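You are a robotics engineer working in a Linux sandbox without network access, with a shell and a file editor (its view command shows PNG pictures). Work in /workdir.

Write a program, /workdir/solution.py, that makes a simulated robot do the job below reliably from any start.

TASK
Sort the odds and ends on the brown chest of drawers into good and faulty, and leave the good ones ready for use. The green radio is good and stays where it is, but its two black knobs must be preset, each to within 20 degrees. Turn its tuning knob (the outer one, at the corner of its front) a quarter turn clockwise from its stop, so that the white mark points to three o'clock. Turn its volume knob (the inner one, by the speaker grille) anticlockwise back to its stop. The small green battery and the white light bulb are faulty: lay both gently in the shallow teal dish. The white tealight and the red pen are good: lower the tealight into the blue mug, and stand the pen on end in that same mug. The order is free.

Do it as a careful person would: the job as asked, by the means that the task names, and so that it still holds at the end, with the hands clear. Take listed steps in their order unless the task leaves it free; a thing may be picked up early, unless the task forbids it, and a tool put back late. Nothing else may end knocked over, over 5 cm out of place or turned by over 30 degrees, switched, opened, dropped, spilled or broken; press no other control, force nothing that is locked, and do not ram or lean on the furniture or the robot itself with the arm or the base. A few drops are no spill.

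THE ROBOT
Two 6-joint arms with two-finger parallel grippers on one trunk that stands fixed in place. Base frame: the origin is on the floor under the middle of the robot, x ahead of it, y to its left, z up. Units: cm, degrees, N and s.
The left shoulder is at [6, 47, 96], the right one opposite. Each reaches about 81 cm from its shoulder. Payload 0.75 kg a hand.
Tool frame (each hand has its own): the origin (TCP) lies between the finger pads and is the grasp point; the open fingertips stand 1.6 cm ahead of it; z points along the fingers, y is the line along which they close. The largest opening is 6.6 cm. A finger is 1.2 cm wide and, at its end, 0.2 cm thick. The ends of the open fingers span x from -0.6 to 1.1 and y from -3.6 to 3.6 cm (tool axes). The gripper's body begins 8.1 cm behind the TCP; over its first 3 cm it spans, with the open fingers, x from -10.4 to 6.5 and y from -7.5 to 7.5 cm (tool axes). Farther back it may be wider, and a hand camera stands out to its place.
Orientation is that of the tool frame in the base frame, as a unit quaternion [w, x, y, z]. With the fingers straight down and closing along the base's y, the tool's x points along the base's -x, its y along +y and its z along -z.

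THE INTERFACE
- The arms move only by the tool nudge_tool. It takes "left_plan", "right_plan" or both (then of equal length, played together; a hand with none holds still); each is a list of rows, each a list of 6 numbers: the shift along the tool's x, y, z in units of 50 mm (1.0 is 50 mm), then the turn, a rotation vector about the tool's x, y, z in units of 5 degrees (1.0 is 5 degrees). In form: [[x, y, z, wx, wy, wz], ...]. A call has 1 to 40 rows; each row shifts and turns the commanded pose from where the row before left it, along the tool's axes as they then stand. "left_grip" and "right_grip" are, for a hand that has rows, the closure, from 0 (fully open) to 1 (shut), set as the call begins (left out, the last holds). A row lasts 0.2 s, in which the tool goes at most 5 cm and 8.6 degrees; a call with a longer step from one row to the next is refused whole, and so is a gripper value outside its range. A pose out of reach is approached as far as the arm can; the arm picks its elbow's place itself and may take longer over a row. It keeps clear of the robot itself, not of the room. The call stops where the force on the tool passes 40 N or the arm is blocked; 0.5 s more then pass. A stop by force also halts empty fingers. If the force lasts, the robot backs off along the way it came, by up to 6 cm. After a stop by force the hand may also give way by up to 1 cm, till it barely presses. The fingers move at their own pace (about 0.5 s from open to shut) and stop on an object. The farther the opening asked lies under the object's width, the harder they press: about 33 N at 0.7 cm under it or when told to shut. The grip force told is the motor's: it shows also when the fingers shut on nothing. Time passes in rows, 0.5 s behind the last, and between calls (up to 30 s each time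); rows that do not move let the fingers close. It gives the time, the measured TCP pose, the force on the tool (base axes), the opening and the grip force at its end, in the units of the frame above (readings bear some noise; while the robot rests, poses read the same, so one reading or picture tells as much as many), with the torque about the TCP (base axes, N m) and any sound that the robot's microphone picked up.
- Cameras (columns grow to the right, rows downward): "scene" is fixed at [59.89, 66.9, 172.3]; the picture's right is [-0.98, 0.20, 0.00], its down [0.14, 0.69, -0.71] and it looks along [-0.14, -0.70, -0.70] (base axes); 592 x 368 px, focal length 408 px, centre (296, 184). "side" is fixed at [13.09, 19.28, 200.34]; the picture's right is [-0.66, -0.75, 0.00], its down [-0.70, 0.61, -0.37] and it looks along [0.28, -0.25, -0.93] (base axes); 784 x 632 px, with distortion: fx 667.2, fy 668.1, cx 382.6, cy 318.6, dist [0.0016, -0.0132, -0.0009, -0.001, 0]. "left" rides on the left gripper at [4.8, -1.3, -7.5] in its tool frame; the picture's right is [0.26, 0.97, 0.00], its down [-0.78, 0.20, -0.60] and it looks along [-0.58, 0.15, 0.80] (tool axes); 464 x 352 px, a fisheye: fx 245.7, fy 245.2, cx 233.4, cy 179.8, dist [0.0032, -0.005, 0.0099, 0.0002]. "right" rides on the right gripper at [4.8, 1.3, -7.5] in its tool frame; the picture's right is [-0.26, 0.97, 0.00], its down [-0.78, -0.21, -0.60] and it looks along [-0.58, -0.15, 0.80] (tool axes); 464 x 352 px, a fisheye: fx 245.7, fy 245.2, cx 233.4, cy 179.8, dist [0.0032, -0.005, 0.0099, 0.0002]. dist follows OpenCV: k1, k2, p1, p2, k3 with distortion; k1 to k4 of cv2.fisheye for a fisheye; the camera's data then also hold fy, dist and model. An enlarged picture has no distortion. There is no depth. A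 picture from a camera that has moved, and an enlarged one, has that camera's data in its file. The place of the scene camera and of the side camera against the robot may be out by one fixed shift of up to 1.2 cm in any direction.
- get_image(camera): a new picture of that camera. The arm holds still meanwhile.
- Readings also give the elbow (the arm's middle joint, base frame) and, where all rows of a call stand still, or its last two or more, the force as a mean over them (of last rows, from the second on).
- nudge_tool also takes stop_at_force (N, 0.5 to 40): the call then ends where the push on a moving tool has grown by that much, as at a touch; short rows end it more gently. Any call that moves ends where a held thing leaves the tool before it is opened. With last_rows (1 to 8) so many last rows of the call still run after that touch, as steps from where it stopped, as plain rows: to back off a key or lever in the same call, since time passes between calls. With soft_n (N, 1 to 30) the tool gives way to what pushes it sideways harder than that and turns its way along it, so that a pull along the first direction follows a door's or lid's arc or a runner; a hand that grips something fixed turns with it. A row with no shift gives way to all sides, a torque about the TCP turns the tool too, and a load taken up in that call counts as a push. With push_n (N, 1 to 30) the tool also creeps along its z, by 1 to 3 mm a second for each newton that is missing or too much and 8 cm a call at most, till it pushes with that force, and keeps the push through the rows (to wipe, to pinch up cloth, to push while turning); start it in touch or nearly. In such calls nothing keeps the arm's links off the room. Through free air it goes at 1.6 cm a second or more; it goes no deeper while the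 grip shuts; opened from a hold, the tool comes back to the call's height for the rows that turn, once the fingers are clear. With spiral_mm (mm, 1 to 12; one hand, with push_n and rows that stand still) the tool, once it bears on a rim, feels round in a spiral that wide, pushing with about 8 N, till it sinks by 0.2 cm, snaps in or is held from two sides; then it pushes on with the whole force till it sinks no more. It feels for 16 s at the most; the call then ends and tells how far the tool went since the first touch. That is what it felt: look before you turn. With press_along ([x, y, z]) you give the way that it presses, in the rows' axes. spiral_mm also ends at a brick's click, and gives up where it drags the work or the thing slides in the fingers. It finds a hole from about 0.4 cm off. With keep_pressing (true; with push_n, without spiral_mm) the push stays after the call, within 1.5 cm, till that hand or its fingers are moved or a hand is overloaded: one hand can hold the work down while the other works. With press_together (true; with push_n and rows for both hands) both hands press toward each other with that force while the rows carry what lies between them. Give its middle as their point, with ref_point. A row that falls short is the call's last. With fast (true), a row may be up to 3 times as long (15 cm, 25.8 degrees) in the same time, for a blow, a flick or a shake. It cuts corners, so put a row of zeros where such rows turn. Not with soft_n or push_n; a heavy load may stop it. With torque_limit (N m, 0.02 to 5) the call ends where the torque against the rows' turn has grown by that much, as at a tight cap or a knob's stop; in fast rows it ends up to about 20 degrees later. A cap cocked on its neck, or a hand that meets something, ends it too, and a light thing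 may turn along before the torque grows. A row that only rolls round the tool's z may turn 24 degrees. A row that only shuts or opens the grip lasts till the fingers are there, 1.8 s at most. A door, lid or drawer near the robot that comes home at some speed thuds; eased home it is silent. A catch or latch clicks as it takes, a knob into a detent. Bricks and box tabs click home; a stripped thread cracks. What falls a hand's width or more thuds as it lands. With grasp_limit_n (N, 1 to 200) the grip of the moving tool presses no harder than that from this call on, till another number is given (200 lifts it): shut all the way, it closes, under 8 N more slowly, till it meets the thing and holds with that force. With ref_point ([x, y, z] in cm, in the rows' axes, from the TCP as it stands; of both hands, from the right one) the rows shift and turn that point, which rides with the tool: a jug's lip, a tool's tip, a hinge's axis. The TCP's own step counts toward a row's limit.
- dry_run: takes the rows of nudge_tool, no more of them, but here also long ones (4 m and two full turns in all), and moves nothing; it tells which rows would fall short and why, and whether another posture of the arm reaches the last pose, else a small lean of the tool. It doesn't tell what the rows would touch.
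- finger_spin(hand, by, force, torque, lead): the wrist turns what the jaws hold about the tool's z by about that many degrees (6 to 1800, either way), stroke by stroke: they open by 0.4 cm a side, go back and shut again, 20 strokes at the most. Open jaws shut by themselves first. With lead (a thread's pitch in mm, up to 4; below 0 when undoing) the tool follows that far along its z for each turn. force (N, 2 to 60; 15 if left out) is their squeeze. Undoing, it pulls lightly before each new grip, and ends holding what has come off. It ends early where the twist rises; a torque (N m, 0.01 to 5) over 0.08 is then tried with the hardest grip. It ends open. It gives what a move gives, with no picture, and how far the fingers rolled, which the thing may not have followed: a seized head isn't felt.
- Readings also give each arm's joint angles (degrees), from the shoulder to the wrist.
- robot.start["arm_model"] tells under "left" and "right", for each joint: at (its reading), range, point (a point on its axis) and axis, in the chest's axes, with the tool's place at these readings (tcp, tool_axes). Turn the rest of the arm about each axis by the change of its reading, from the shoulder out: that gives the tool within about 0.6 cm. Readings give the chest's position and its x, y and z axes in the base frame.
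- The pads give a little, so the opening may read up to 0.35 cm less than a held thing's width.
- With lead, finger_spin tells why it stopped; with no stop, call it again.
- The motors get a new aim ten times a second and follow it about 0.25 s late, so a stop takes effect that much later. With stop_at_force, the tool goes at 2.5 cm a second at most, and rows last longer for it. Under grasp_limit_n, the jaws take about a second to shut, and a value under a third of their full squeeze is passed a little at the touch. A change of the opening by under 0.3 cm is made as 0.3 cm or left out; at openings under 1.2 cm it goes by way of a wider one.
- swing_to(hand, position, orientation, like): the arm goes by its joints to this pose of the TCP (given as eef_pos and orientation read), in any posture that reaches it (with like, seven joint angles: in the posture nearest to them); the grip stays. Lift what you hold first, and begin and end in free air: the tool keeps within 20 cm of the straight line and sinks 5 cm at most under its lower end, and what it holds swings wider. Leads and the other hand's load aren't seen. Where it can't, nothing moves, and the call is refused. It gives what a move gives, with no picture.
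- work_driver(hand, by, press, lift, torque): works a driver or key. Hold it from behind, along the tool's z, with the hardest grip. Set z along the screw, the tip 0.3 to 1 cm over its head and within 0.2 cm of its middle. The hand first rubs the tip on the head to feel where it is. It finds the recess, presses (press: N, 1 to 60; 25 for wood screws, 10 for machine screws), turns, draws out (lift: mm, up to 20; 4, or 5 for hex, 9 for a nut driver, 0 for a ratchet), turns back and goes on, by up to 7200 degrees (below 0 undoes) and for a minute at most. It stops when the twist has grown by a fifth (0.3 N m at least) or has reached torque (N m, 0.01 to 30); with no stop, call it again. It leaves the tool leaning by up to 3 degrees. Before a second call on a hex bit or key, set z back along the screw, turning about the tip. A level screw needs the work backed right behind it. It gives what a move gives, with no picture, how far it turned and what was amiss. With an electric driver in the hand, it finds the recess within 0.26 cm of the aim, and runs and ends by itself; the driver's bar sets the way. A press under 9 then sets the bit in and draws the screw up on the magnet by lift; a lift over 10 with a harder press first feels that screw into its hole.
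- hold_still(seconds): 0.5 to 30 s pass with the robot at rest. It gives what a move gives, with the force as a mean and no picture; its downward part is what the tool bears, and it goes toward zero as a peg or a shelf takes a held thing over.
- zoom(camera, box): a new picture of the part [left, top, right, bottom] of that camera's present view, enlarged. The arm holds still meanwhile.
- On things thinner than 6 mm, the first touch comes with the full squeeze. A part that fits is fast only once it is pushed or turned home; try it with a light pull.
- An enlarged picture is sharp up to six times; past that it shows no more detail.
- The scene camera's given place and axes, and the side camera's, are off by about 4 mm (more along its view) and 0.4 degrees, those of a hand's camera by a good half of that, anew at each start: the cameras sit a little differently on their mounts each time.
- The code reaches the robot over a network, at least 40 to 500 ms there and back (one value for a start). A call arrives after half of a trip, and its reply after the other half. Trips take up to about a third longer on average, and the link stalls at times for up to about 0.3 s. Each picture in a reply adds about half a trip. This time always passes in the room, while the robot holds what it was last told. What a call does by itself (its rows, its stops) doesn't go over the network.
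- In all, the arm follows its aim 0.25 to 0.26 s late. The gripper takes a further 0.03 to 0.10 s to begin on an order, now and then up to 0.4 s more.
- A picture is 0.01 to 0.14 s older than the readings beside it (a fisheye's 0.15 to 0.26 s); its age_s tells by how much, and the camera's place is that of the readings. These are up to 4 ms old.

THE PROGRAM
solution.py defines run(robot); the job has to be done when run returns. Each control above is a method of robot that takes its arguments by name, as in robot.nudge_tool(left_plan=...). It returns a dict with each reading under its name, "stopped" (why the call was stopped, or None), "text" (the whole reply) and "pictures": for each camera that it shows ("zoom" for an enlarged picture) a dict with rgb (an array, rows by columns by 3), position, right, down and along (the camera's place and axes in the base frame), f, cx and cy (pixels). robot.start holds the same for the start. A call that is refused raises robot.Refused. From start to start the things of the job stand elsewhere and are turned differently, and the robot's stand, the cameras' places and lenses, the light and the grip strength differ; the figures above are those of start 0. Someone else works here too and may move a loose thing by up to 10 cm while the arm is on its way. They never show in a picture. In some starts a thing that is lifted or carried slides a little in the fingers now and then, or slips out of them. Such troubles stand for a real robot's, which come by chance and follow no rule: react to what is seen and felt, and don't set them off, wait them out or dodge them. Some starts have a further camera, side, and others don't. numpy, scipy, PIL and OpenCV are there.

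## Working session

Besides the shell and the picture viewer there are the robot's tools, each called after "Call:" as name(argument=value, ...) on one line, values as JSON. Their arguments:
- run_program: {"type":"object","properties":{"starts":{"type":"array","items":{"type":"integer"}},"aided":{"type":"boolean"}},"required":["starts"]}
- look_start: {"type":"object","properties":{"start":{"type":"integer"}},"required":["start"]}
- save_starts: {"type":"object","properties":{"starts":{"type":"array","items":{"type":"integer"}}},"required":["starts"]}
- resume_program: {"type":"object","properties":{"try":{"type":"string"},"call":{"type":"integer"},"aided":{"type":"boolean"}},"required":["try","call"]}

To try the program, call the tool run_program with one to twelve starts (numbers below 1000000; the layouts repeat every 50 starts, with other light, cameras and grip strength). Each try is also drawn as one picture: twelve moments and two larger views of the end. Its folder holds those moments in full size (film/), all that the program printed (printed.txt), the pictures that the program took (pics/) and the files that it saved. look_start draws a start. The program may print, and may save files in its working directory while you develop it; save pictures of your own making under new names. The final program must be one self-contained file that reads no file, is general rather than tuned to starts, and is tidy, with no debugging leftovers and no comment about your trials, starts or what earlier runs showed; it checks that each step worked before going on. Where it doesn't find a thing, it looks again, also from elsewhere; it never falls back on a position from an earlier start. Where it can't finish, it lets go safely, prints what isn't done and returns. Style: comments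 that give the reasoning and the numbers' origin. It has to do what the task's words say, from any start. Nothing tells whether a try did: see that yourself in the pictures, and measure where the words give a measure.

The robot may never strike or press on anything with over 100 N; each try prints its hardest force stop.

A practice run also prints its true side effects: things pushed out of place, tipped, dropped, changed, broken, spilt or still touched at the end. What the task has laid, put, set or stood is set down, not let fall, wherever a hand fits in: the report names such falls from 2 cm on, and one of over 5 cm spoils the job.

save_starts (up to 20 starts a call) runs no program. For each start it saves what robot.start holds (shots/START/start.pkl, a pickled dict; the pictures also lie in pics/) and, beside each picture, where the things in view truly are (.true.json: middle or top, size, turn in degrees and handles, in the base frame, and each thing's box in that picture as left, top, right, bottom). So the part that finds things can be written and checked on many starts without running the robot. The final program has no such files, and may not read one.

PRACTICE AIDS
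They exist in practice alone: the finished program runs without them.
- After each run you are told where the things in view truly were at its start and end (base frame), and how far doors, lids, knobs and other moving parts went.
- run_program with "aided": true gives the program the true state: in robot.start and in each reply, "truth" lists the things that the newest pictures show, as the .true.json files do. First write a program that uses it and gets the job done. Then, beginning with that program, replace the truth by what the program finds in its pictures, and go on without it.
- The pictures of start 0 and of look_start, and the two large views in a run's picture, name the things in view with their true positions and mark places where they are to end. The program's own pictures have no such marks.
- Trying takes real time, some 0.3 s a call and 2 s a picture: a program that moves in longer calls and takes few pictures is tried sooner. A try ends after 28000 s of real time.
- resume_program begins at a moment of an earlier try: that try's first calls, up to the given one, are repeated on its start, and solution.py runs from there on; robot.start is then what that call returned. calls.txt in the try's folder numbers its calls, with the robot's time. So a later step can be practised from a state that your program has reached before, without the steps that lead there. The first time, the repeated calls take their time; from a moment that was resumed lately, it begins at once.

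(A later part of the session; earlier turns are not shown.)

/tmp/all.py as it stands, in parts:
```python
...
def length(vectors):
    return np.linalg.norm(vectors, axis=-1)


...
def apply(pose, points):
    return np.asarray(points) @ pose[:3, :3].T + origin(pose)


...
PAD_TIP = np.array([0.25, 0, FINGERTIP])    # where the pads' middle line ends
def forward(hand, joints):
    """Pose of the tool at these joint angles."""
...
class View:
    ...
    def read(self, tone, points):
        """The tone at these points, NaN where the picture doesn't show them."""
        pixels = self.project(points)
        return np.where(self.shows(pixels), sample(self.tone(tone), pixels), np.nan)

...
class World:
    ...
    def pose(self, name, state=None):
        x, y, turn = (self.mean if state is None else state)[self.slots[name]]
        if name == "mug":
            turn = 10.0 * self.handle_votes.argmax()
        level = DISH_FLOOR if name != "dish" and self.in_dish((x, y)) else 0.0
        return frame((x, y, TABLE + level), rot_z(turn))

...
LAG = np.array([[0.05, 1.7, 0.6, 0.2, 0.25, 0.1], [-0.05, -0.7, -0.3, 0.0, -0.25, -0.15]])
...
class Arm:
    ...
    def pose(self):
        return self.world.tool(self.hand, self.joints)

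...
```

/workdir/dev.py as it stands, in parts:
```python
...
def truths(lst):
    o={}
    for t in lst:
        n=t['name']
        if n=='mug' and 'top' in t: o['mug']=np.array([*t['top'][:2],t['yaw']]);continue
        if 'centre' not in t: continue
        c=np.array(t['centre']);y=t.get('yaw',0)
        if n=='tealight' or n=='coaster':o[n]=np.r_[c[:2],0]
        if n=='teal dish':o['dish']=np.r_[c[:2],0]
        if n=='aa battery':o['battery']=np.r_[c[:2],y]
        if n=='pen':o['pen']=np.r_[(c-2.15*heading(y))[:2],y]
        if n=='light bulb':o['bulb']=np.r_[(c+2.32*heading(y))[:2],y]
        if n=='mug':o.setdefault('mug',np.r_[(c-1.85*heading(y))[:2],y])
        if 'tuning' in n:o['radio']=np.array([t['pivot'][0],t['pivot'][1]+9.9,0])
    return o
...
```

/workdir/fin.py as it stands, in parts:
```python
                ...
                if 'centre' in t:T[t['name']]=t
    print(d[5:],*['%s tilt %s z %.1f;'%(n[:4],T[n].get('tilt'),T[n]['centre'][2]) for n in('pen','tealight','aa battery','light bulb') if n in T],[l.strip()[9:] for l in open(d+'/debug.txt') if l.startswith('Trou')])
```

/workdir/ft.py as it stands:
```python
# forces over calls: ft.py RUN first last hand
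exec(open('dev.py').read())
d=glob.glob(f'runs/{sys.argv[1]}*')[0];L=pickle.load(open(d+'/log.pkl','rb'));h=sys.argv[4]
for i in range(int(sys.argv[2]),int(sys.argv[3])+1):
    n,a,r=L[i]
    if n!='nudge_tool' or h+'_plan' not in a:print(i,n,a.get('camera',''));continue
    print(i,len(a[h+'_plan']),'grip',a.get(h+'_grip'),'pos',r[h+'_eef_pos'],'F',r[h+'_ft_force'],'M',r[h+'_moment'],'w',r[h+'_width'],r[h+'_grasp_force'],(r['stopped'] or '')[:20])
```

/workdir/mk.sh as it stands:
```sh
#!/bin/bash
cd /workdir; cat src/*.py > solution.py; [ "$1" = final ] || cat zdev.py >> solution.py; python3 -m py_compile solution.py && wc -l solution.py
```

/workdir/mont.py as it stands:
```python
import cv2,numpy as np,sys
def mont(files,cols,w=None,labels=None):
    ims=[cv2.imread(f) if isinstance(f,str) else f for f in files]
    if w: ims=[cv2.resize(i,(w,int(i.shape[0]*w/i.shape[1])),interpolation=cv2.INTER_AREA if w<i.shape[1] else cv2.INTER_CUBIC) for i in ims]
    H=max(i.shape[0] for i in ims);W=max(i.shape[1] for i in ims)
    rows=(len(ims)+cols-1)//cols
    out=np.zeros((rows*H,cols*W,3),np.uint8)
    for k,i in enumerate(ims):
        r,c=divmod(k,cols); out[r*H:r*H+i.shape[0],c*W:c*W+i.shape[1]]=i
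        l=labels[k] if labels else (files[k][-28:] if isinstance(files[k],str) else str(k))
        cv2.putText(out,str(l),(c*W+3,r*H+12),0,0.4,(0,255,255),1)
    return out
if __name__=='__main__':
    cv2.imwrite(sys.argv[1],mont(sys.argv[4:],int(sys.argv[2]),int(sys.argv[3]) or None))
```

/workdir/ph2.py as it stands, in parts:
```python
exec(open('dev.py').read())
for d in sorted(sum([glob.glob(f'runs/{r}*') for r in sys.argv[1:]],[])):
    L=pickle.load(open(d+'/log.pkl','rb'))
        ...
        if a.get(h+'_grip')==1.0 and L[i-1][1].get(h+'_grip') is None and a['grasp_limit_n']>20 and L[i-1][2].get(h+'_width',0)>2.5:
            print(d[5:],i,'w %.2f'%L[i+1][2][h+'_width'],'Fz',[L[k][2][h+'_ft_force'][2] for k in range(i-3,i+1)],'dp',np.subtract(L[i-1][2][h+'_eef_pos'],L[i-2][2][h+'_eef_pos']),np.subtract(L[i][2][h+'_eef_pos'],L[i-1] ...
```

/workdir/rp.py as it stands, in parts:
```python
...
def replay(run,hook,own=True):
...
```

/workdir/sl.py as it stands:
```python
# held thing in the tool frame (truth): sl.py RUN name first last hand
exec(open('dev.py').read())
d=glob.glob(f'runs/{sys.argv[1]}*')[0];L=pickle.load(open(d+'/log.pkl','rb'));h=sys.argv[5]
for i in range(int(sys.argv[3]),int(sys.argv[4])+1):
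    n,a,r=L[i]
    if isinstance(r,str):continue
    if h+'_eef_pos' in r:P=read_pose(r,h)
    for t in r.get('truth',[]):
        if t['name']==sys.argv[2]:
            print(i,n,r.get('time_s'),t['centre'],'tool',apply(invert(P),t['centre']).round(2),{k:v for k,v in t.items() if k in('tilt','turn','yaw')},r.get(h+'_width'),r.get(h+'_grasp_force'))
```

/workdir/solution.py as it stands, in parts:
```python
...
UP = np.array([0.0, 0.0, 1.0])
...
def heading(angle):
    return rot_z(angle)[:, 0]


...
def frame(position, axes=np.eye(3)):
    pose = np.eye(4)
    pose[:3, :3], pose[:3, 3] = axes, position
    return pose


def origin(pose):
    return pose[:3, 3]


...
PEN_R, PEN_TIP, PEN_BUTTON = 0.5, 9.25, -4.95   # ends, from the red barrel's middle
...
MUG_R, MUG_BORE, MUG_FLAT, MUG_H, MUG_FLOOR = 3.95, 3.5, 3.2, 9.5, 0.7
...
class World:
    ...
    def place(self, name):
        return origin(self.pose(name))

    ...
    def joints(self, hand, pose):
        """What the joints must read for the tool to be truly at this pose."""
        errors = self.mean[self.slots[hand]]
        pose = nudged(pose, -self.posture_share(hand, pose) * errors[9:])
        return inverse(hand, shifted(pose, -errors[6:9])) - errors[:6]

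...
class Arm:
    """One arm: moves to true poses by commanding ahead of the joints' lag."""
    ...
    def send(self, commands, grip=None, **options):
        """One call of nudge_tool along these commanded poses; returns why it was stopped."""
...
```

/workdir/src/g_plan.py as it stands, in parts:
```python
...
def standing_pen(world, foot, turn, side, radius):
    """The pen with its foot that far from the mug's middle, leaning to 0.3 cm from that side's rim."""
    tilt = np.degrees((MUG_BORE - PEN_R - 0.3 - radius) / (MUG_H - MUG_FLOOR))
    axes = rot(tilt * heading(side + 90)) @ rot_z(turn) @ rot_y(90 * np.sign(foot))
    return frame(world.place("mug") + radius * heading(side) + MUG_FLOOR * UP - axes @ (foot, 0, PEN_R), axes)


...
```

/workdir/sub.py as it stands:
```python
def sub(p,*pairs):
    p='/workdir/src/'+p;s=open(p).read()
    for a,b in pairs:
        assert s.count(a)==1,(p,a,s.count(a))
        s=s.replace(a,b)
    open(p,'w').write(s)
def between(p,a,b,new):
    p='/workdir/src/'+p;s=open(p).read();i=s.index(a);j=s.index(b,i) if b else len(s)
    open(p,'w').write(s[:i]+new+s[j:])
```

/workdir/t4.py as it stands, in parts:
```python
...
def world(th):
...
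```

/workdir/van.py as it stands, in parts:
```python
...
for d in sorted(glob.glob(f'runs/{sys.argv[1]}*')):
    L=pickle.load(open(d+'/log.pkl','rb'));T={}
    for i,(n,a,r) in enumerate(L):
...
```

View /workdir/runs/014_start215/film.png

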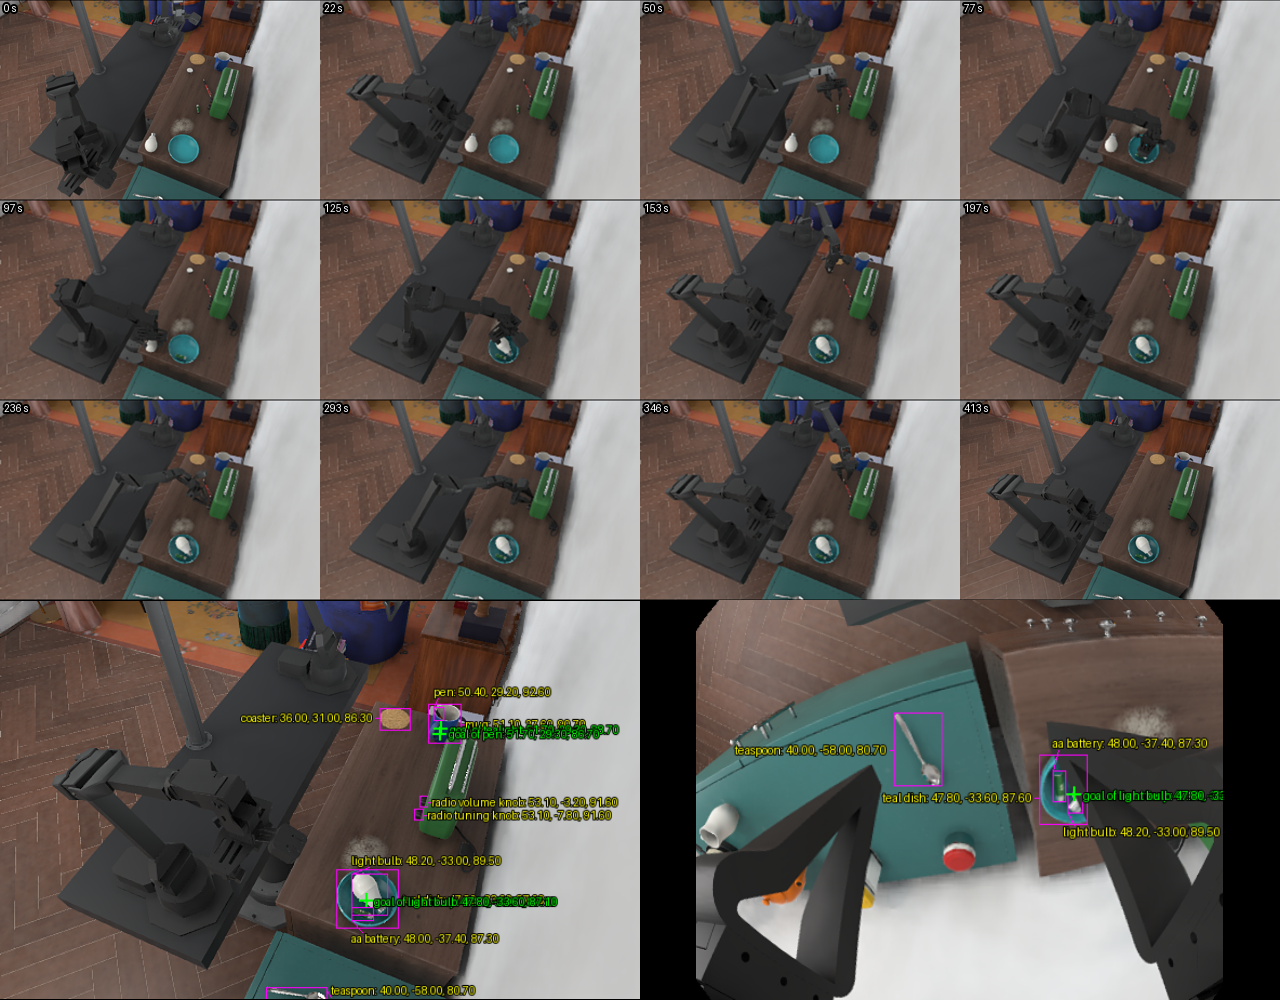

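```bash
cd /workdir; cat > rel.py <<'E'
# true heights just before and after each release
exec(open('dev.py').read())
import re
for d in sorted(sum([glob.glob(f'runs/{r}*') for r in sys.argv[1:]],[])):
    L=pickle.load(open(d+'/log.pkl','rb'));o=[];cur=None
    for l in open(d+'/debug.txt'):
        m=re.match(r"#(\d+) (\w+) \['(\w+)'",l)
        if not m:continue
        if m[2]=='pick':cur=m[3]
        if m[2]=='release':
            i=int(m[1]);nm={'battery':'aa battery','bulb':'light bulb'}.get(cur,cur)
            g=lambda j:next((t for t in L[j][2].get('truth',[]) if t['name']==nm and 'centre' in t),None)
            a=g(i-1);b=g(min(i+3,len(L)-1));r=L[i-1][2];h=m[3]
            if a and b:o.append('%s %.1f>%.1f (%.1f) Fz%3.0f'%(cur[:4],a['centre'][2],b['centre'][2],length(np.subtract(a['centre'],b['centre'])[:2]),r[h+'_ft_force'][2]))
    print(d[5:],' | '.join(o))
E
python3 rel.py 013 014; cat dbg4.py; python3 dbg4.py 014_start215 183 194
```

```text
013_start17 batt 87.5>87.3 (0.0) Fz  7 | bulb 89.5>89.5 (0.0) Fz 10 | teal 93.8>87.5 (0.0) Fz  6 | pen 93.7>93.7 (0.2) Fz -2
013_start19 batt 87.3>87.3 (0.0) Fz  6 | bulb 89.5>89.5 (0.0) Fz  7 | teal 93.6>87.5 (0.4) Fz  6 | pen 93.8>93.7 (0.1) Fz -4
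013_start202 batt 87.4>87.3 (0.4) Fz  5 | bulb 89.5>89.5 (0.0) Fz  5 | teal 94.3>87.5 (0.2) Fz  6 | pen 93.7>93.7 (0.2) Fz -2
013_start205 batt 87.5>87.3 (0.4) Fz  6 | bulb 89.7>89.6 (0.0) Fz  5 | teal 93.9>87.5 (1.2) Fz  6 | pen 94.2>93.7 (0.6) Fz  0
013_start209 batt 87.3>87.3 (0.1) Fz -0 | bulb 89.6>89.5 (0.1) Fz  6 | teal 93.8>87.5 (0.1) Fz -6 | pen 93.7>93.7 (0.2) Fz -2
013_start210 batt 87.6>87.3 (0.2) Fz  7 | bulb 89.8>89.5 (0.1) Fz  0 | teal 93.8>87.5 (0.4) Fz  7 | pen 93.8>93.7 (0.4) Fz  8
013_start211 batt 87.3>87.3 (0.0) Fz  6 | bulb 89.5>89.5 (0.1) Fz 10 | teal 94.2>87.5 (0.3) Fz  6 | pen 93.9>93.6 (0.4) Fz -3
013_start212 batt 87.3>87.3 (0.6) Fz  6 | bulb 89.5>89.5 (0.1) Fz  8 | teal 93.9>87.5 (0.2) Fz  6 | pen 93.8>93.7 (0.3) Fz -3
013_start214 batt 87.4>87.3 (0.5) Fz  6 | bulb 89.7>89.5 (0.2) Fz -4 | teal 93.4>87.5 (0.1) Fz  6 | pen 93.7>93.7 (0.1) Fz -8
013_start215 bulb 89.5>89.5 (0.0) Fz 11 | teal 94.1>87.5 (0.1) Fz -2 | pen 93.7>93.7 (0.1) Fz -5
013_start216 batt 87.5>87.3 (0.4) Fz  5 | bulb 89.7>89.5 (0.1) Fz  6 | teal 94.1>87.5 (0.0) Fz -3 | pen 94.0>93.7 (0.4) Fz -4
013_start218 batt 87.6>87.3 (0.4) Fz  5 | bulb 89.5>89.5 (0.1) Fz  9 | teal 94.0>87.5 (0.1) Fz  3 | pen 93.8>93.7 (0.5) Fz -1
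014_start215 batt 87.5>87.3 (0.0) Fz  6 | bulb 89.5>89.5 (0.1) Fz 11 | teal 93.7>87.5 (0.0) Fz  5 | pen 94.1>92.6 (2.1) Fz -4
014_start216 batt 87.8>87.3 (0.4) Fz  1 | bulb 89.6>89.5 (0.0) Fz  2 | teal 94.1>87.5 (0.2) Fz  6 | pen 93.9>93.7 (0.3) Fz -1
014_start265 batt 87.3>87.3 (0.1) Fz 12 | bulb 89.5>89.5 (0.1) Fz 12 | teal 94.1>87.5 (1.2) Fz  2 | pen 93.8>93.7 (0.1) Fz  2
014_start304 batt 87.3>87.3 (0.0) Fz  6 | bulb 89.5>89.5 (0.1) Fz -2 | teal 86.9>86.8 (0.1) Fz  0 | teal 93.7>87.5 (0.1) Fz  4 | pen 93.9>93.7 (0.3) Fz -2
014_start309 batt 87.5>87.3 (0.2) Fz  6 | bulb 89.7>89.5 (0.3) Fz -4 | teal 94.0>87.5 (0.4) Fz  4 | pen 93.8>93.7 (0.1) Fz  0
014_start314 batt 87.3>87.3 (0.2) Fz  6 | bulb 89.6>89.5 (0.0) Fz  6 | teal 94.2>87.5 (0.1) Fz  2 | pen 93.7>93.7 (0.6) Fz -1
exec(open('rp.py').read().split("if __name__")[0])
ims=[]
def hook(R,G,job,cam,v):
    if R.i>int(sys.argv[3]):raise Done('')
    if R.i>=int(sys.argv[2]):ims.append(tile(R,job,cam,v));print(R.i,v.seen,job.world.missing,job.busy.held and invert(job.busy.grip)[:3,3])
    if 'x' in G:return
    G['x']=1;f=G['plan_placing']
    def pp(w,arm,goal,near=None):
        p=f(w,arm,goal,near)
        if R.i>=int(sys.argv[2]):print(R.i,p and (p.cost,origin(p.entry),w.joints(arm.hand,p.entry),near is not None and difference(p.entry,near)))
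        return p
    G['plan_placing']=pp
replay(sys.argv[1],hook);cv2.imwrite('v/o0.png',mont(ims,4,464))
183 {'coaster', 'mug'} set() [5.4  0.11 1.85]
183 (np.float64(2.080978354080396), array([49.47, 30.36, 97.05]), array([-44.16,  28.57,  91.91,  65.45,  87.32,  57.25]), array([-0.03,  0.  ,  0.  ,  0.  ,  0.  ,  0.  ]))
186 set() set() [5.4  0.11 1.85]
186 (np.float64(2.068431565697609), array([49.47, 30.36, 97.05]), array([-44.16,  28.57,  91.91,  65.45,  87.32,  57.25]), array([0., 0., 0., 0., 0., 0.]))
189 {'coaster'} set() [5.4  0.11 1.85]
189 (np.float64(2.070228093592035), array([49.46, 30.36, 97.05]), array([-44.17,  28.55,  91.95,  65.44,  87.34,  57.28]), array([-0., -0.,  0.,  0.,  0.,  0.]))
```

```bash
cd /workdir; python3 - <<'E'
from sub import *
sub('g_plan.py',
("""    return frame(world.place("mug") + radius * heading(side) + MUG_FLOOR * UP - axes @ (foot, 0, PEN_R), axes)
""","""    point = world.place("mug") + radius * heading(side) + (MUG_FLOOR - 0.15) * UP    # to be sure it bears
    return frame(point - axes @ (foot, 0, PEN_R), axes)
"""))
E
cat > zdrop.py <<'E'

import random as _random
_DROP = {"battery", "bulb", "tealight", "pen"}
_follow = Arm.follow
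def _dropping(self, path, free=True, **o):
    if self.held in _DROP and len(path) > 8 and free:
        _DROP.remove(self.held)
        k = int(len(path) * _random.Random(int(self.joints[0] * 1000)).uniform(.15, .8))
        _follow(self, path[:k])
        print("test drop", self.held, len(_LOG), origin(self.pose @ self.grip).round(1))
        self.send([self.command] * 3, grip=min(self.width + 1.5, 6.6)); self.send([self.command] * 4, grip=0)
        path = path[k:k + 1]
    return _follow(self, path, free, **o)
Arm.follow = _dropping
E
./mk.sh; cat zdrop.py >> solution.py
```

```text
1752 solution.py
```

Call:
run_program(starts=[301,303,306,308], aided=true)

```text
start 301: the program ran to its end; ended at 564 s after 277 calls; force stops 0; side effects: none; picture: runs/015_start301/film.png
truly, at the start (base frame, cm): radio tuning knob middle [53.1, 2.1, 91.6], turned to 0.0 degrees (shut 0.0, open 270.0); radio volume knob middle [53.1, 6.8, 91.6], turned to 90.0 degrees (shut 0.0, open 270.0); aa battery middle [41.3, 0.9, 86.7], turned 63.0 degrees; teal dish middle [50.7, -22.4, 87.6], turned -97.0 degrees; light bulb middle [32.6, -17.4, 88.9], turned 148.0 degrees; tealight middle [34.1, 0.6, 86.8], turned -9.0 degrees; mug middle [40.0, 26.5, 90.7], turned -16.0 degrees; pen middle [35.6, 12.1, 86.5], turned 136.0 degrees; mug top [38.3, 27.0, 86.7], turned -16.0 degrees; radio middle [58.2, 12.0, 95.6], turned -90.0 degrees; coaster middle [36.0, 41.0, 86.3], turned 0.0 degrees
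truly, at the end (base frame, cm): radio tuning knob middle [53.2, 2.0, 91.6], turned to 90.2 degrees (shut 0.0, open 270.0); radio volume knob middle [53.1, 6.7, 91.6], turned to 0.0 degrees (shut 0.0, open 270.0); aa battery middle [45.0, -27.1, 87.3], turned 0.0 degrees; teal dish middle [45.4, -24.2, 87.6], turned -98.0 degrees; light bulb middle [45.1, -23.6, 89.4], turned 8.0 degrees; tealight middle [39.3, 26.5, 87.5], turned 19.0 degrees; mug middle [40.0, 26.5, 90.7], turned -16.0 degrees; pen middle [35.6, 26.7, 93.7], turned 1.0 degrees; mug top [38.3, 27.0, 86.7], turned -16.0 degrees; coaster middle [36.0, 41.0, 86.3], turned 0.0 degrees; teaspoon middle [40.0, -48.0, 80.7], turned 10.0 degrees; dial middle [62.0, -47.0, 84.8], turned to 0.0 degrees (shut 0.0, open 355.0)
truly, parts that move: radio tuning knob turns from 0 (shut) to 270 (open) degrees: 0 at the start, 0 to 90.3 on the way, 90.2 at the end; radio volume knob turns from 0 (shut) to 270 (open) degrees: 90 at the start, -0 to 90.7 on the way, 0 at the end; dial turns from 0 (shut) to 355 (open) degrees: 0 at the start, 0 to 0 on the way, 0 at the end; top chest drawer slides from 0 (shut) to 333 (open) mm: 0 at the start, 0 to 0 on the way, 0 at the end; second chest drawer slides from 0 (shut) to 333 (open) mm: 0 at the start, 0 to 0 on the way, 0 at the end
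test drop battery 35 [ 48.1 -11.3  88.5]
Trouble: the battery slipped out of the hand.
test drop bulb 79 [ 38.2 -12.2  91.2]
Trouble: the bulb slipped out of the hand.
test drop tealight 124 [40.6 21.1 98.5]
Trouble: the tealight slipped out of the hand.
test drop pen 227 [38.5 15.5 93.3]
Trouble: the pen slipped out of the hand.
Trouble: no clear way for the hand.
All done.
 278 calls, cpu 36

start 303: the program ran to its end; ended at 896 s after 370 calls; force stops 2, the hardest at 40 N; side effects: dish teal was pushed out of place; picture: runs/015_start303/film.png
truly, at the start (base frame, cm): radio tuning knob middle [53.1, -7.9, 91.6], turned to 0.0 degrees (shut 0.0, open 270.0); radio volume knob middle [53.1, -3.2, 91.6], turned to 90.0 degrees (shut 0.0, open 270.0); aa battery middle [40.8, -11.0, 86.7], turned 136.0 degrees; teal dish middle [59.1, -26.4, 87.6], turned -15.0 degrees; light bulb middle [36.8, -35.2, 88.9], turned 96.0 degrees; tealight middle [39.2, -2.7, 86.8], turned 77.0 degrees; mug middle [46.7, 17.3, 90.7], turned -83.0 degrees; pen middle [37.2, 10.2, 86.5], turned -111.0 degrees; mug top [46.5, 19.1, 86.7], turned -83.0 degrees; radio middle [58.2, 2.0, 95.6], turned -90.0 degrees; coaster middle [36.0, 31.0, 86.3], turned 0.0 degrees; radio cord middle [66.9, -13.0, 90.1]; radio plug middle [67.0, -13.0, 88.1], turned 0.0 degrees; top chest drawer middle [42.9, -2.0, 73.2], slid to 0.0 (shut 0.0, open 33.3)
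truly, at the end (base frame, cm): radio tuning knob middle [53.0, -7.9, 91.6], turned to 89.8 degrees (shut 0.0, open 270.0); radio volume knob middle [53.0, -3.2, 91.6], turned to 0.0 degrees (shut 0.0, open 270.0); aa battery middle [64.6, -23.8, 87.3], turned -158.0 degrees; teal dish middle [65.3, -22.1, 87.6], turned -17.0 degrees; light bulb middle [64.2, -20.4, 89.5], turned -144.0 degrees; tealight middle [45.8, 24.3, 87.5], turned 70.0 degrees; mug middle [46.0, 22.8, 90.7], turned -84.0 degrees; pen middle [47.1, 24.5, 96.0], turned -112.0 degrees; coaster middle [36.0, 31.0, 86.3], turned 0.0 degrees; teaspoon middle [40.0, -58.0, 80.7], turned 10.0 degrees
truly, parts that move: radio tuning knob turns from 0 (shut) to 270 (open) degrees: 0 at the start, 0 to 90.1 on the way, 89.8 at the end; radio volume knob turns from 0 (shut) to 270 (open) degrees: 90 at the start, -0 to 91.1 on the way, 0 at the end; top chest drawer slides from 0 (shut) to 333 (open) mm: 0 at the start, 0 to 0 on the way, 0 at the end; dial turns from 0 (shut) to 355 (open) degrees: 0 at the start, 0 to 0 on the way, 0 at the end
.2 -34.   88. ]
Trouble: the right arm was stopped: stopped in row 8 (right hand): the force on the tool passed its limit at 40 N (the readings are from after the stop); the commanded pose is now the measured one.
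Trouble: the right arm was stopped: stopped in row 29 (right hand): the force on the tool passed its limit at 40 N (the readings are from after the stop); the commanded pose is now the measured one.
Trouble: the bulb slipped out of the hand.
test drop tealight 172 [39.8 -1.6 89.6]
Trouble: the tealight slipped out of the hand.
test drop pen 288 [47.7 25.3 99.8]
Trouble: the pen slipped out of the hand.
Trouble: the battery wasn't found.
Trouble: the battery wasn't found.
All done.
 371 calls, cpu 61

start 306: the program ran to its end; ended at 732 s after 282 calls; force stops 0; side effects: light bulb was let fall 2 cm into its place; picture: runs/015_start306/film.png
truly, at the start (base frame, cm): radio tuning knob middle [53.1, -7.9, 91.6], turned to 0.0 degrees (shut 0.0, open 270.0); radio volume knob middle [53.1, -3.2, 91.6], turned to 90.0 degrees (shut 0.0, open 270.0); aa battery middle [44.2, -7.0, 86.7], turned -43.0 degrees; teal dish middle [62.8, -29.4, 87.6], turned -18.0 degrees; light bulb middle [35.0, -26.3, 88.9], turned -39.0 degrees; tealight middle [48.6, 1.8, 86.8], turned 166.0 degrees; mug middle [50.1, 32.9, 90.7], turned -167.0 degrees; pen middle [36.0, 4.7, 86.5], turned -3.0 degrees; mug top [51.8, 33.3, 86.7], turned -167.0 degrees; coaster middle [36.0, 31.0, 86.3], turned 0.0 degrees; teaspoon middle [40.0, -58.0, 80.7], turned 10.0 degrees; radio middle [58.2, 2.0, 95.6], turned -90.0 degrees; lid middle [62.0, -80.0, 90.7], turned -90.0 degrees
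truly, at the end (base frame, cm): radio tuning knob middle [53.0, -7.8, 91.6], turned to 90.1 degrees (shut 0.0, open 270.0); radio volume knob middle [53.1, -3.2, 91.6], turned to 0.6 degrees (shut 0.0, open 270.0); aa battery middle [59.8, -28.2, 87.3], turned 60.0 degrees; teal dish middle [62.8, -29.4, 87.6], turned -18.0 degrees; light bulb middle [62.7, -33.9, 89.9], turned 40.0 degrees; tealight middle [51.5, 33.8, 87.5], turned 69.0 degrees; mug middle [50.1, 32.9, 90.7], turned -167.0 degrees; pen middle [51.8, 32.1, 92.6], turned 42.0 degrees; mug top [51.8, 33.3, 86.7], turned -167.0 degrees; coaster middle [36.0, 31.0, 86.3], turned 0.0 degrees; teaspoon middle [40.0, -58.0, 80.7], turned 10.0 degrees
truly, parts that move: radio tuning knob turns from 0 (shut) to 270 (open) degrees: 0 at the start, 0 to 91.4 on the way, 90.1 at the end; radio volume knob turns from 0 (shut) to 270 (open) degrees: 90 at the start, 0.6 to 90.9 on the way, 0.6 at the end; top chest drawer slides from 0 (shut) to 333 (open) mm: 0 at the start, 0 to 0 on the way, 0 at the end; dial turns from 0 (shut) to 355 (open) degrees: 0 at the start, 0 to 0 on the way, 0 at the end; second chest drawer slides from 0 (shut) to 333 (open) mm: 0 at the start, 0 to 0 on the way, 0 at the end
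test drop battery 33 [ 52.4 -25.4  90.1]
Trouble: the battery slipped out of the hand.
test drop bulb 80 [ 58.5 -30.3  90.7]
Trouble: the bulb slipped out of the hand.
test drop tealight 103 [ 53.7   2.4 104.7]
Trouble: the tealight slipped out of the hand.
Trouble: the pen has been moved.
test drop pen 233 [40.1 10.6 91.5]
Trouble: the pen slipped out of the hand.
All done.
 283 calls, cpu 52

start 308: the program ran to its end; ended at 594 s after 284 calls; force stops 0; side effects: none; picture: runs/015_start308/film.png
truly, at the start (base frame, cm): radio tuning knob middle [53.1, -7.9, 91.6], turned to 0.0 degrees (shut 0.0, open 270.0); radio volume knob middle [53.1, -3.2, 91.6], turned to 90.0 degrees (shut 0.0, open 270.0); aa battery middle [46.4, -6.9, 86.7], turned 53.0 degrees; teal dish middle [56.3, -29.8, 87.6], turned -83.0 degrees; light bulb middle [33.3, -35.5, 88.9], turned 5.0 degrees; tealight middle [34.9, -0.9, 86.8], turned -164.0 degrees; mug middle [51.1, 29.3, 90.7], turned 134.0 degrees; pen middle [48.2, 18.7, 86.5], turned -170.0 degrees; mug top [52.3, 28.0, 86.7], turned 134.0 degrees; coaster middle [36.0, 31.0, 86.3], turned 0.0 degrees; radio middle [58.2, 2.0, 95.6], turned -90.0 degrees; top chest drawer middle [42.9, -2.0, 73.2], slid to 0.0 (shut 0.0, open 33.3)
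truly, at the end (base frame, cm): radio tuning knob middle [53.0, -7.8, 91.6], turned to 90.1 degrees (shut 0.0, open 270.0); radio volume knob middle [53.0, -3.2, 91.6], turned to 0.0 degrees (shut 0.0, open 270.0); aa battery middle [56.3, -33.6, 87.3], turned 177.0 degrees; teal dish middle [56.3, -29.8, 87.6], turned -83.0 degrees; light bulb middle [56.0, -28.9, 89.5], turned 14.0 degrees; tealight middle [51.9, 27.5, 87.5], turned 35.0 degrees; mug middle [51.1, 29.3, 90.7], turned 134.0 degrees; pen middle [54.1, 29.9, 93.7], turned -135.0 degrees; mug top [52.3, 28.0, 86.7], turned 134.0 degrees; coaster middle [36.0, 31.0, 86.3], turned 0.0 degrees; teaspoon middle [40.0, -58.0, 80.7], turned 10.0 degrees
truly, parts that move: radio tuning knob turns from 0 (shut) to 270 (open) degrees: 0 at the start, 0 to 91.2 on the way, 90.1 at the end; radio volume knob turns from 0 (shut) to 270 (open) degrees: 90 at the start, 0 to 91.3 on the way, 0 at the end; top chest drawer slides from 0 (shut) to 333 (open) mm: 0 at the start, 0 to 0 on the way, 0 at the end; dial turns from 0 (shut) to 355 (open) degrees: 0 at the start, 0 to 0 on the way, 0 at the end; second chest drawer slides from 0 (shut) to 333 (open) mm: 0 at the start, 0 to 0 on the way, 0 at the end
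test drop battery 34 [ 54.   -5.  105.2]
Trouble: the battery slipped out of the hand.
test drop bulb 79 [ 39.5 -36.8  88.4]
Trouble: the bulb slipped out of the hand.
test drop tealight 123 [48.8 12.7 95. ]
Trouble: the tealight slipped out of the hand.
test drop pen 236 [47.  22.3 93. ]
Trouble: the pen slipped out of the hand.
All done.
 285 calls, cpu 36
```

```bash
cd /workdir; python3 mv.py 015_start303; sed -n 1,32p runs/015_start303/debug.txt | cut -c1-100
```

```text
runs/015_start303
  32-33 aa battery [ 55.8 -17.8  96.8]+[ -8.    3.1 -10.1] tilt 26 hand [ 56. -17.  98.]
  33-34 aa battery [ 47.8 -14.7  86.7]+[-0.5 -0.2  0. ] tilt 17 hand [ 56. -17.  98.]
  76-77 light bulb [ 39.3 -35.8  90.8]+[-0.2 -0.4 -1.9] tilt 17 hand [ 39. -33.  91.]
  91 [] stopped in row 8 (right hand): the force on the tool passed its limit at 40 N (the readings are from after the stop); the commanded pose is now the measured one
  94-95 aa battery [ 59.3 -29.3  87.3]+[ 0.4 -0.6  0. ] tilt 34 hand [ 48. -34.  94.]
  97 [] stopped in row 29 (right hand): the force on the tool passed its limit at 40 N (the readings are from after the stop); the commanded pose is now the measured one
  96-97 aa battery [ 59.7 -29.9  87.3]+[5.6 4.9 0. ] tilt 44 hand [ 57. -26.  91.]
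  96-97 teal dish [ 59.5 -26.4  87.6]+[6.3 5.  0. ] tilt 0 hand [ 57. -26.  91.]
  96-97 radio plug [ 67.  -13.   88.1]+[0.2 0.6 0. ] tilt 4 hand [ 57. -26.  91.]
  101 [] stopped in row 5 (right hand): the held thing left the tool; the commanded pose is now the measured one
  100-101 light bulb [ 58.6 -27.7  89.7]+[-0.3 -0.3 -0.8] tilt 15 hand [ 56. -25.  93.]
  101-102 light bulb [ 58.3 -28.   88.9]+[ 0.9 -0.4  0. ] tilt 18 hand [ 56. -25.  93.]
  117-118 aa battery [ 65.3 -25.1  87.3]+[0.7 7.  0.2] tilt 81 hand [ 57. -28.  91.]
  117-118 teal dish [ 65.6 -21.5  87.6]+[-0.4 -0.5  0.8] tilt 11 hand [ 57. -28.  91.]
  120-121 aa battery [ 65.9 -18.1  87.5]+[-0.7 -4.2 -0.2] tilt 56 hand [40.  8. 90.]
  120-121 teal dish [ 65.2 -22.   88.4]+[ 0.2 -0.1 -0.8] tilt 0 hand [40.  8. 90.]
  120-121 radio plug [ 67.3 -12.5  88.1]+[ 0.2 -0.4  0. ] tilt 4 hand [40.  8. 90.]
  128-129 light bulb [42.7  8.  90.2]+[ 0.3  0.6 -1.3] tilt 17 hand [41.  9. 89.]
  129-130 light bulb [43.   8.6 88.9]+[-0.1  0.9  0. ] tilt 0 hand [39.  8. 94.]
  143-144 radio plug [ 67.6 -13.   88.1]+[0.4 0.2 0. ] tilt 3 hand [ 64. -22.  92.]
  149-150 aa battery [ 64.8 -22.7  87.3]+[ 0.1 -0.6  0. ] tilt 83 hand [ 63. -22.  90.]
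  149-150 light bulb [ 64.8 -20.1  90.2]+[ 0.  -0.2 -0.4] tilt 26 hand [ 63. -22.  90.]
  150-151 aa battery [ 64.9 -23.3  87.3]+[-0.3 -0.5  0. ] tilt 64 hand [ 63. -22.  97.]
  150-151 light bulb [ 64.8 -20.3  89.8]+[-0.6 -0.1 -0.3] tilt 17 hand [ 63. -22.  97.]
  171-172 tealight [39.8 -1.1 90.5]+[ 0.1  0.  -3.7] tilt 0 hand [39. -2. 92.]
  177-178 mug [46.7 17.3 90.7]+[-0.7  5.5  0. ] tilt 0 hand [ 45.  17. 103.]
  204-205 tealight [45.8 24.3 93.8]+[ 0.   0.  -6.3] tilt 0 hand [46. 24. 95.]
  287-288 pen [ 47.2  24.2 101.5]+[-0.1  0.3 -5.5] tilt 18 hand [ 46.  22. 105.]
#18 transfer ['battery']
#18 pick ['battery']
#31 set_down ['right', 'dish']
test drop battery 33 [ 55.9 -17.5  96.3]
Trouble: the battery slipped out of the hand.
#36 recover []
#38 transfer ['battery']
#40 pick ['battery']
#53 set_down ['right', 'dish']
#61 release ['right', 'dish']
#65 transfer ['bulb']
#65 pick ['bulb']
#75 set_down ['right', 'dish']
test drop bulb 77 [ 38.2 -34.   88. ]
Trouble: the right arm was stopped: stopped in row 8 (right hand): the force on the tool passed its 
#92 recover []
#94 transfer ['bulb']
#94 set_down ['right', 'dish']
Trouble: the right arm was stopped: stopped in row 29 (right hand): the force on the tool passed its
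#98 recover []
#100 transfer ['bulb']
#100 set_down ['right', 'dish']
Trouble: the bulb slipped out of the hand.
#102 recover []
#105 transfer ['bulb']
#108 pick ['bulb']
#119 set_down ['right', 'dish']
#129 release ['right', None]
#131 pick ['bulb']
#140 set_down ['right', 'dish']
#150 release ['right', 'dish']
#154 transfer ['tealight']
```

```bash
cd /workdir; python3 sl.py 015_start303 'light bulb' 73 102 right | grep nudge | cut -c1-150; python3 ft.py 015_start303 76 101 right | cut -c1-130; python3 rp.py 015_start303 74 100 | cut -c1-150
```

```text
73 nudge_tool 170.7 [37.0, -35.2, 88.9] tool [ 2.59 -0.32  0.76] {'yaw': 96.0, 'tilt': 0} 5.67 15.9
74 nudge_tool 172.8 [37.0, -35.4, 91.4] tool [ 2.68 -0.32  0.78] {'yaw': 96.0, 'tilt': 0} 5.67 16.4
76 nudge_tool 175.6 [39.3, -35.8, 90.8] tool [ 2.61 -0.1   0.8 ] {'yaw': 108.0, 'tilt': 3} 5.67 16.0
77 nudge_tool 177.1 [39.1, -36.2, 88.9] tool [2.61 0.35 2.71] {'yaw': 107.0, 'tilt': 17} 6.6 0.0
78 nudge_tool 179.1 [39.5, -36.0, 88.9] tool [ 2.65 -0.01  2.72] {'yaw': 106.0, 'tilt': 18} 5.39 16.1
79 nudge_tool 180.2 [40.6, -35.8, 89.0] tool [2.54 0.06 2.75] {'yaw': 110.0, 'tilt': 18} 5.39 16.1
83 nudge_tool 185.4 [50.3, -35.8, 91.3] tool [2.33 0.3  2.93] {'yaw': 147.0, 'tilt': 20} 5.39 15.8
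85 nudge_tool 193.2 [60.0, -26.1, 91.2] tool [2.29 0.34 2.89] {'yaw': 146.0, 'tilt': 20} 5.36 16.0
86 nudge_tool 195.8 [60.3, -25.9, 89.6] tool [2.29 0.39 2.79] {'yaw': 146.0, 'tilt': 21} 5.36 16.1
87 nudge_tool 197.3 [60.4, -25.8, 89.6] tool [2.3  0.32 2.77] {'yaw': 146.0, 'tilt': 22} 5.36 16.4
88 nudge_tool 198.8 [60.4, -25.8, 89.6] tool [2.33 0.37 2.77] {'yaw': 146.0, 'tilt': 22} 5.36 16.4
89 nudge_tool 200.4 [60.3, -25.7, 89.7] tool [2.4  0.35 2.61] {'yaw': 146.0, 'tilt': 23} 5.36 16.7
90 nudge_tool 202.8 [60.4, -25.6, 89.6] tool [2.3  0.32 2.57] {'yaw': 147.0, 'tilt': 21} 5.42 17.9
91 nudge_tool 205.3 [60.5, -25.6, 89.7] tool [2.39 0.27 2.6 ] {'yaw': 147.0, 'tilt': 21} 5.42 19.1
92 nudge_tool 206.7 [60.5, -25.6, 89.7] tool [2.39 0.28 2.62] {'yaw': 147.0, 'tilt': 21} 5.46 19.2
93 nudge_tool 208.1 [60.5, -25.6, 89.6] tool [2.35 0.35 2.58] {'yaw': 147.0, 'tilt': 21} 5.42 18.8
95 nudge_tool 215.4 [50.4, -35.8, 91.6] tool [2.43 0.25 2.7 ] {'yaw': 147.0, 'tilt': 20} 5.46 19.2
97 nudge_tool 222.6 [58.7, -27.8, 89.1] tool [2.42 0.33 2.4 ] {'yaw': 147.0, 'tilt': 16} 5.46 19.2
98 nudge_tool 224.0 [58.7, -27.8, 89.1] tool [2.41 0.33 2.4 ] {'yaw': 147.0, 'tilt': 16} 5.46 19.5
99 nudge_tool 225.3 [58.6, -27.7, 89.7] tool [2.32 0.29 2.67] {'yaw': 147.0, 'tilt': 13} 5.46 19.4
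101 nudge_tool 228.4 [58.3, -28.0, 88.9] tool [2.69 0.63 4.77] {'yaw': 142.0, 'tilt': 15} 1.83 0.3
102 nudge_tool 229.7 [59.2, -28.4, 88.9] tool [3.65 0.5  4.96] {'yaw': 143.0, 'tilt': 18} 0.0 25.5
76 6 grip None pos [38.39, -33.25, 91.19] F [-10.9, -4.1, -0.4] M [-0.25, 0.21, -0.04] w 5.67 16.0 
77 2 grip 0.0 pos [38.52, -33.24, 91.18] F [-6.3, -2.8, 1.1] M [-0.2, 0.2, -0.07] w 6.6 0.0 
78 3 grip 1.0 pos [38.58, -33.11, 91.19] F [-11.0, -4.4, -0.2] M [0.09, -0.3, 0.04] w 5.39 16.1 
79 2 grip None pos [39.56, -33.07, 91.34] F [-11.6, -4.3, -0.3] M [-0.15, 0.24, -0.08] w 5.39 16.1 
80 get_image right
81 get_image scene
82 get_image side
83 14 grip None pos [47.96, -34.17, 93.74] F [-1.0, 0.6, -7.5] M [-0.24, 0.29, 0.0] w 5.39 15.8 
84 get_image right
85 29 grip None pos [57.74, -24.46, 93.64] F [-20.9, -11.2, -5.3] M [0.03, -0.32, 0.07] w 5.36 16.0 
86 9 grip None pos [58.02, -24.24, 91.89] F [10.2, 6.0, 16.7] M [-0.43, 0.44, -0.18] w 5.36 16.1 
87 4 grip None pos [58.07, -24.21, 91.86] F [9.4, 5.8, 21.5] M [-0.48, 0.45, -0.24] w 5.36 16.4 
88 4 grip None pos [58.07, -24.16, 91.86] F [4.9, 3.4, 23.0] M [-0.53, -0.1, -0.03] w 5.36 16.4 
89 4 grip None pos [57.93, -24.05, 91.79] F [13.6, 7.0, 27.7] M [-0.26, 0.12, -0.08] w 5.36 16.7 
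90 8 grip None pos [58.09, -24.04, 91.66] F [12.3, 7.8, 35.1] M [-0.62, 0.2, -0.04] w 5.42 17.9 
91 8 grip None pos [58.08, -24.03, 91.76] F [2.5, 3.9, 3.8] M [-0.01, 0.02, -0.01] w 5.42 19.1 stopped in row 8 (ri
92 3 grip 1.0 pos [58.08, -24.02, 91.78] F [-6.5, -4.4, -1.3] M [-0.04, -0.15, -0.04] w 5.46 19.2 
93 3 grip None pos [58.17, -23.99, 91.66] F [2.4, 2.0, 24.5] M [-0.45, 0.42, -0.16] w 5.42 18.8 
94 get_image right
95 29 grip None pos [47.97, -34.19, 93.79] F [6.4, 2.8, -4.8] M [-0.05, 0.32, -0.08] w 5.46 19.2 
96 get_image right
97 31 grip None pos [56.61, -25.97, 91.1] F [16.5, 8.1, 8.1] M [-0.17, 0.43, -0.19] w 5.46 19.2 stopped in row 29 (r
98 3 grip 1.0 pos [56.61, -25.98, 91.1] F [15.9, 7.8, 7.7] M [-0.2, 0.39, -0.19] w 5.46 19.5 
99 3 grip None pos [56.51, -25.95, 91.98] F [-0.3, -0.7, -9.6] M [0.22, -0.21, -0.06] w 5.46 19.4 
100 get_image right
101 27 grip None pos [55.71, -25.49, 93.07] F [2.2, 1.3, 2.0] M [-0.03, 0.15, -0.03] w 1.83 0.3 stopped in row 5 (ri
diverged at 39
```

View /workdir/v/o0.png

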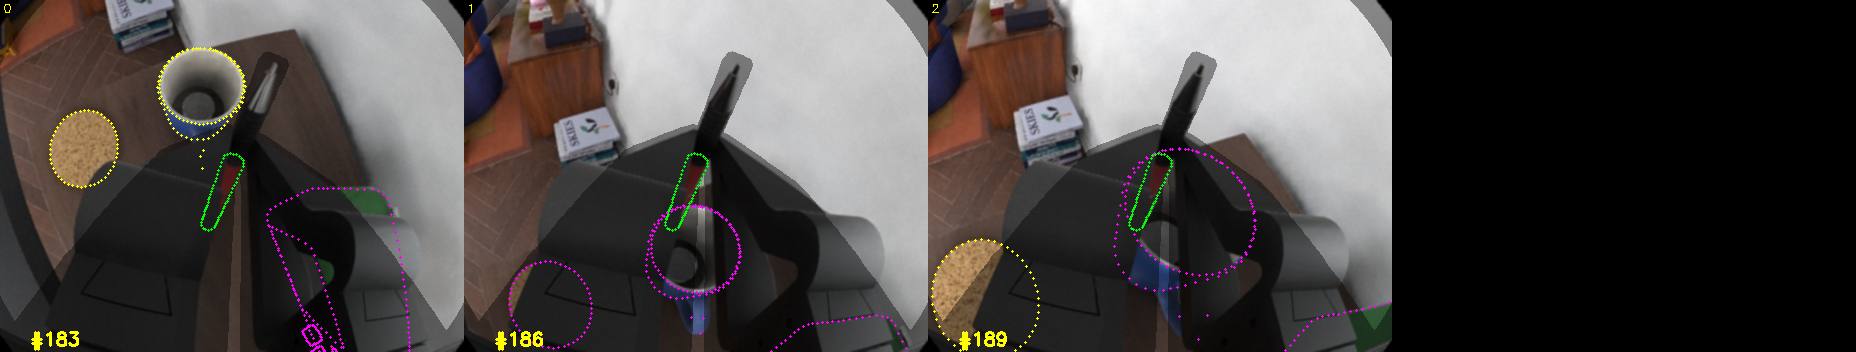

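```bash
cd /workdir; cat > fz.py <<'E'
# force and shortfall after free moves
exec(open('rp.py').read().split("if __name__")[0])
out=[]
def hook(R,G,job,cam,v):
    if 'x' in G:return
    G['x']=1;f=G['Arm'].follow
    def follow(a,path,free=True,**k):
        z0=a.pose[2,3]
        f(a,path,free,**k);r=R.L[R.i][2]
        if R.L[R.i][0]!='nudge_tool':return
        e=apply(forward(a.hand,a.joints),PAD_TIP)-apply(forward(a.hand,path[-1]),PAD_TIP)
        out.append([R.i,free,a.held is not None,len(path),a.pose[2,3]-z0,e[2],*r[a.hand+'_ft_force'],*(a.lags-LAG).ravel(),a.joints[2]])
    G['Arm'].follow=follow
for r in sys.argv[2:]:replay(r,hook)
np.save(sys.argv[1],np.array(out,float))
E
(python3 fz.py /tmp/a.npy 014_start215 014_start216 014_start314 013_start218 013_start209 013_start17 >/dev/null & python3 fz.py /tmp/b.npy 014_start265 014_start304 014_start309 013_start202 013_start214 013_start211 > /dev/null; wait); python3 - <<'E'
import numpy as np
np.set_printoptions(suppress=True,precision=2,linewidth=170)
A=np.vstack([np.load('/tmp/a.npy'),np.load('/tmp/b.npy')]);F=A[A[:,1]==1];print(len(F))
q=[0,1,10,50,90,99,100]
print('Fz',np.percentile(F[:,8],q));print('short',np.percentile(F[:,5],q))
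D=F[(F[:,2]==1)&(F[:,4]<-.3)];print('held down',len(D),np.percentile(D[:,8],q),np.percentile(D[:,5],q))
print(np.percentile(F[:,9:21],[0,1,50,99,100],axis=0))
print(F[F[:,8]>9][:,:9])
E
```

```text
959
Fz [-13.6  -11.74  -8.     1.8    7.     9.94  11.1 ]
short [-0.85 -0.51 -0.26 -0.01  0.25  0.6   0.89]
held down 107 [-9.   -8.78 -3.82  5.1   6.44  7.09  7.5 ] [-0.64 -0.55 -0.29 -0.05  0.19  0.33  0.35]
[[-1.24 -0.79 -2.42 -1.33 -0.62 -1.45 -0.97 -0.54 -1.84 -1.44 -0.84 -1.4 ]
 [-1.01 -0.55 -1.56 -1.18 -0.51 -1.02 -0.64 -0.35 -1.25 -1.32 -0.5  -1.13]
 [ 0.11  0.12 -0.19 -0.31  0.03  0.06  0.01  0.25  0.02 -0.45  0.13  0.1 ]
 [ 0.88  1.15  0.89  1.08  0.66  0.91  1.4   1.32  0.82  0.83  0.9   1.16]
 [ 1.12  1.19  1.33  1.34  1.13  1.38  1.59  1.54  1.15  1.18  1.23  1.35]]
[[  2.     1.     0.    25.     0.27  -0.11  11.5   -1.6   10.5 ]
 [202.     1.     0.    23.    11.9   -0.01  11.8    0.5    9.1 ]
 [  1.     1.     0.    34.    -0.32  -0.21  10.9   -0.9    9.2 ]
 [  1.     1.     0.    34.    -0.41  -0.33  11.5   -0.9    9.9 ]
 [  2.     1.     0.    28.    -0.07   0.08  11.1    1.     9.5 ]
 [195.     1.     0.    31.    12.43  -0.04  11.4    0.5    9.8 ]
 [  1.     1.     0.    34.    -0.29  -0.21   9.7   -1.4   10.3 ]
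 [  2.     1.     0.    25.     0.56  -0.13  11.1   -1.1    9.1 ]
 [181.     1.     0.    25.     6.52  -0.08  10.4   -0.7    9.6 ]
 [  1.     1.     0.    34.    -0.44  -0.29  10.9   -0.7    9.3 ]
 [  1.     1.     0.    33.    -0.23  -0.17  10.3   -0.9    9.3 ]
 [  2.     1.     0.    33.    -0.3   -0.15  12.2    1.    10.9 ]
 [  1.     1.     0.    34.    -0.34  -0.26  10.7   -1.1   10.9 ]
 [  2.     1.     0.    33.    -2.64  -0.28   9.9    1.2   10.6 ]
 [  1.     1.     0.    33.    -0.27  -0.18  10.6   -1.2    9.9 ]
 [  2.     1.     0.    33.    -2.57  -0.13  10.3    0.5   10.  ]
 [  1.     1.     0.    29.    -0.28  -0.15  10.7   -1.3   10.2 ]
 [  2.     1.     0.    34.    -0.37  -0.2   10.4    1.1    9.2 ]
 [  1.     1.     0.    34.    -0.3   -0.2   12.    -1.1   10.  ]
 [  2.     1.     0.    28.    -0.27  -0.08  11.2    1.1   11.1 ]
 [  1.     1.     0.    34.    -0.28  -0.23  10.    -0.4   10.2 ]
 [  2.     1.     0.    33.    -0.24  -0.12   9.8    1.6    9.1 ]]
```

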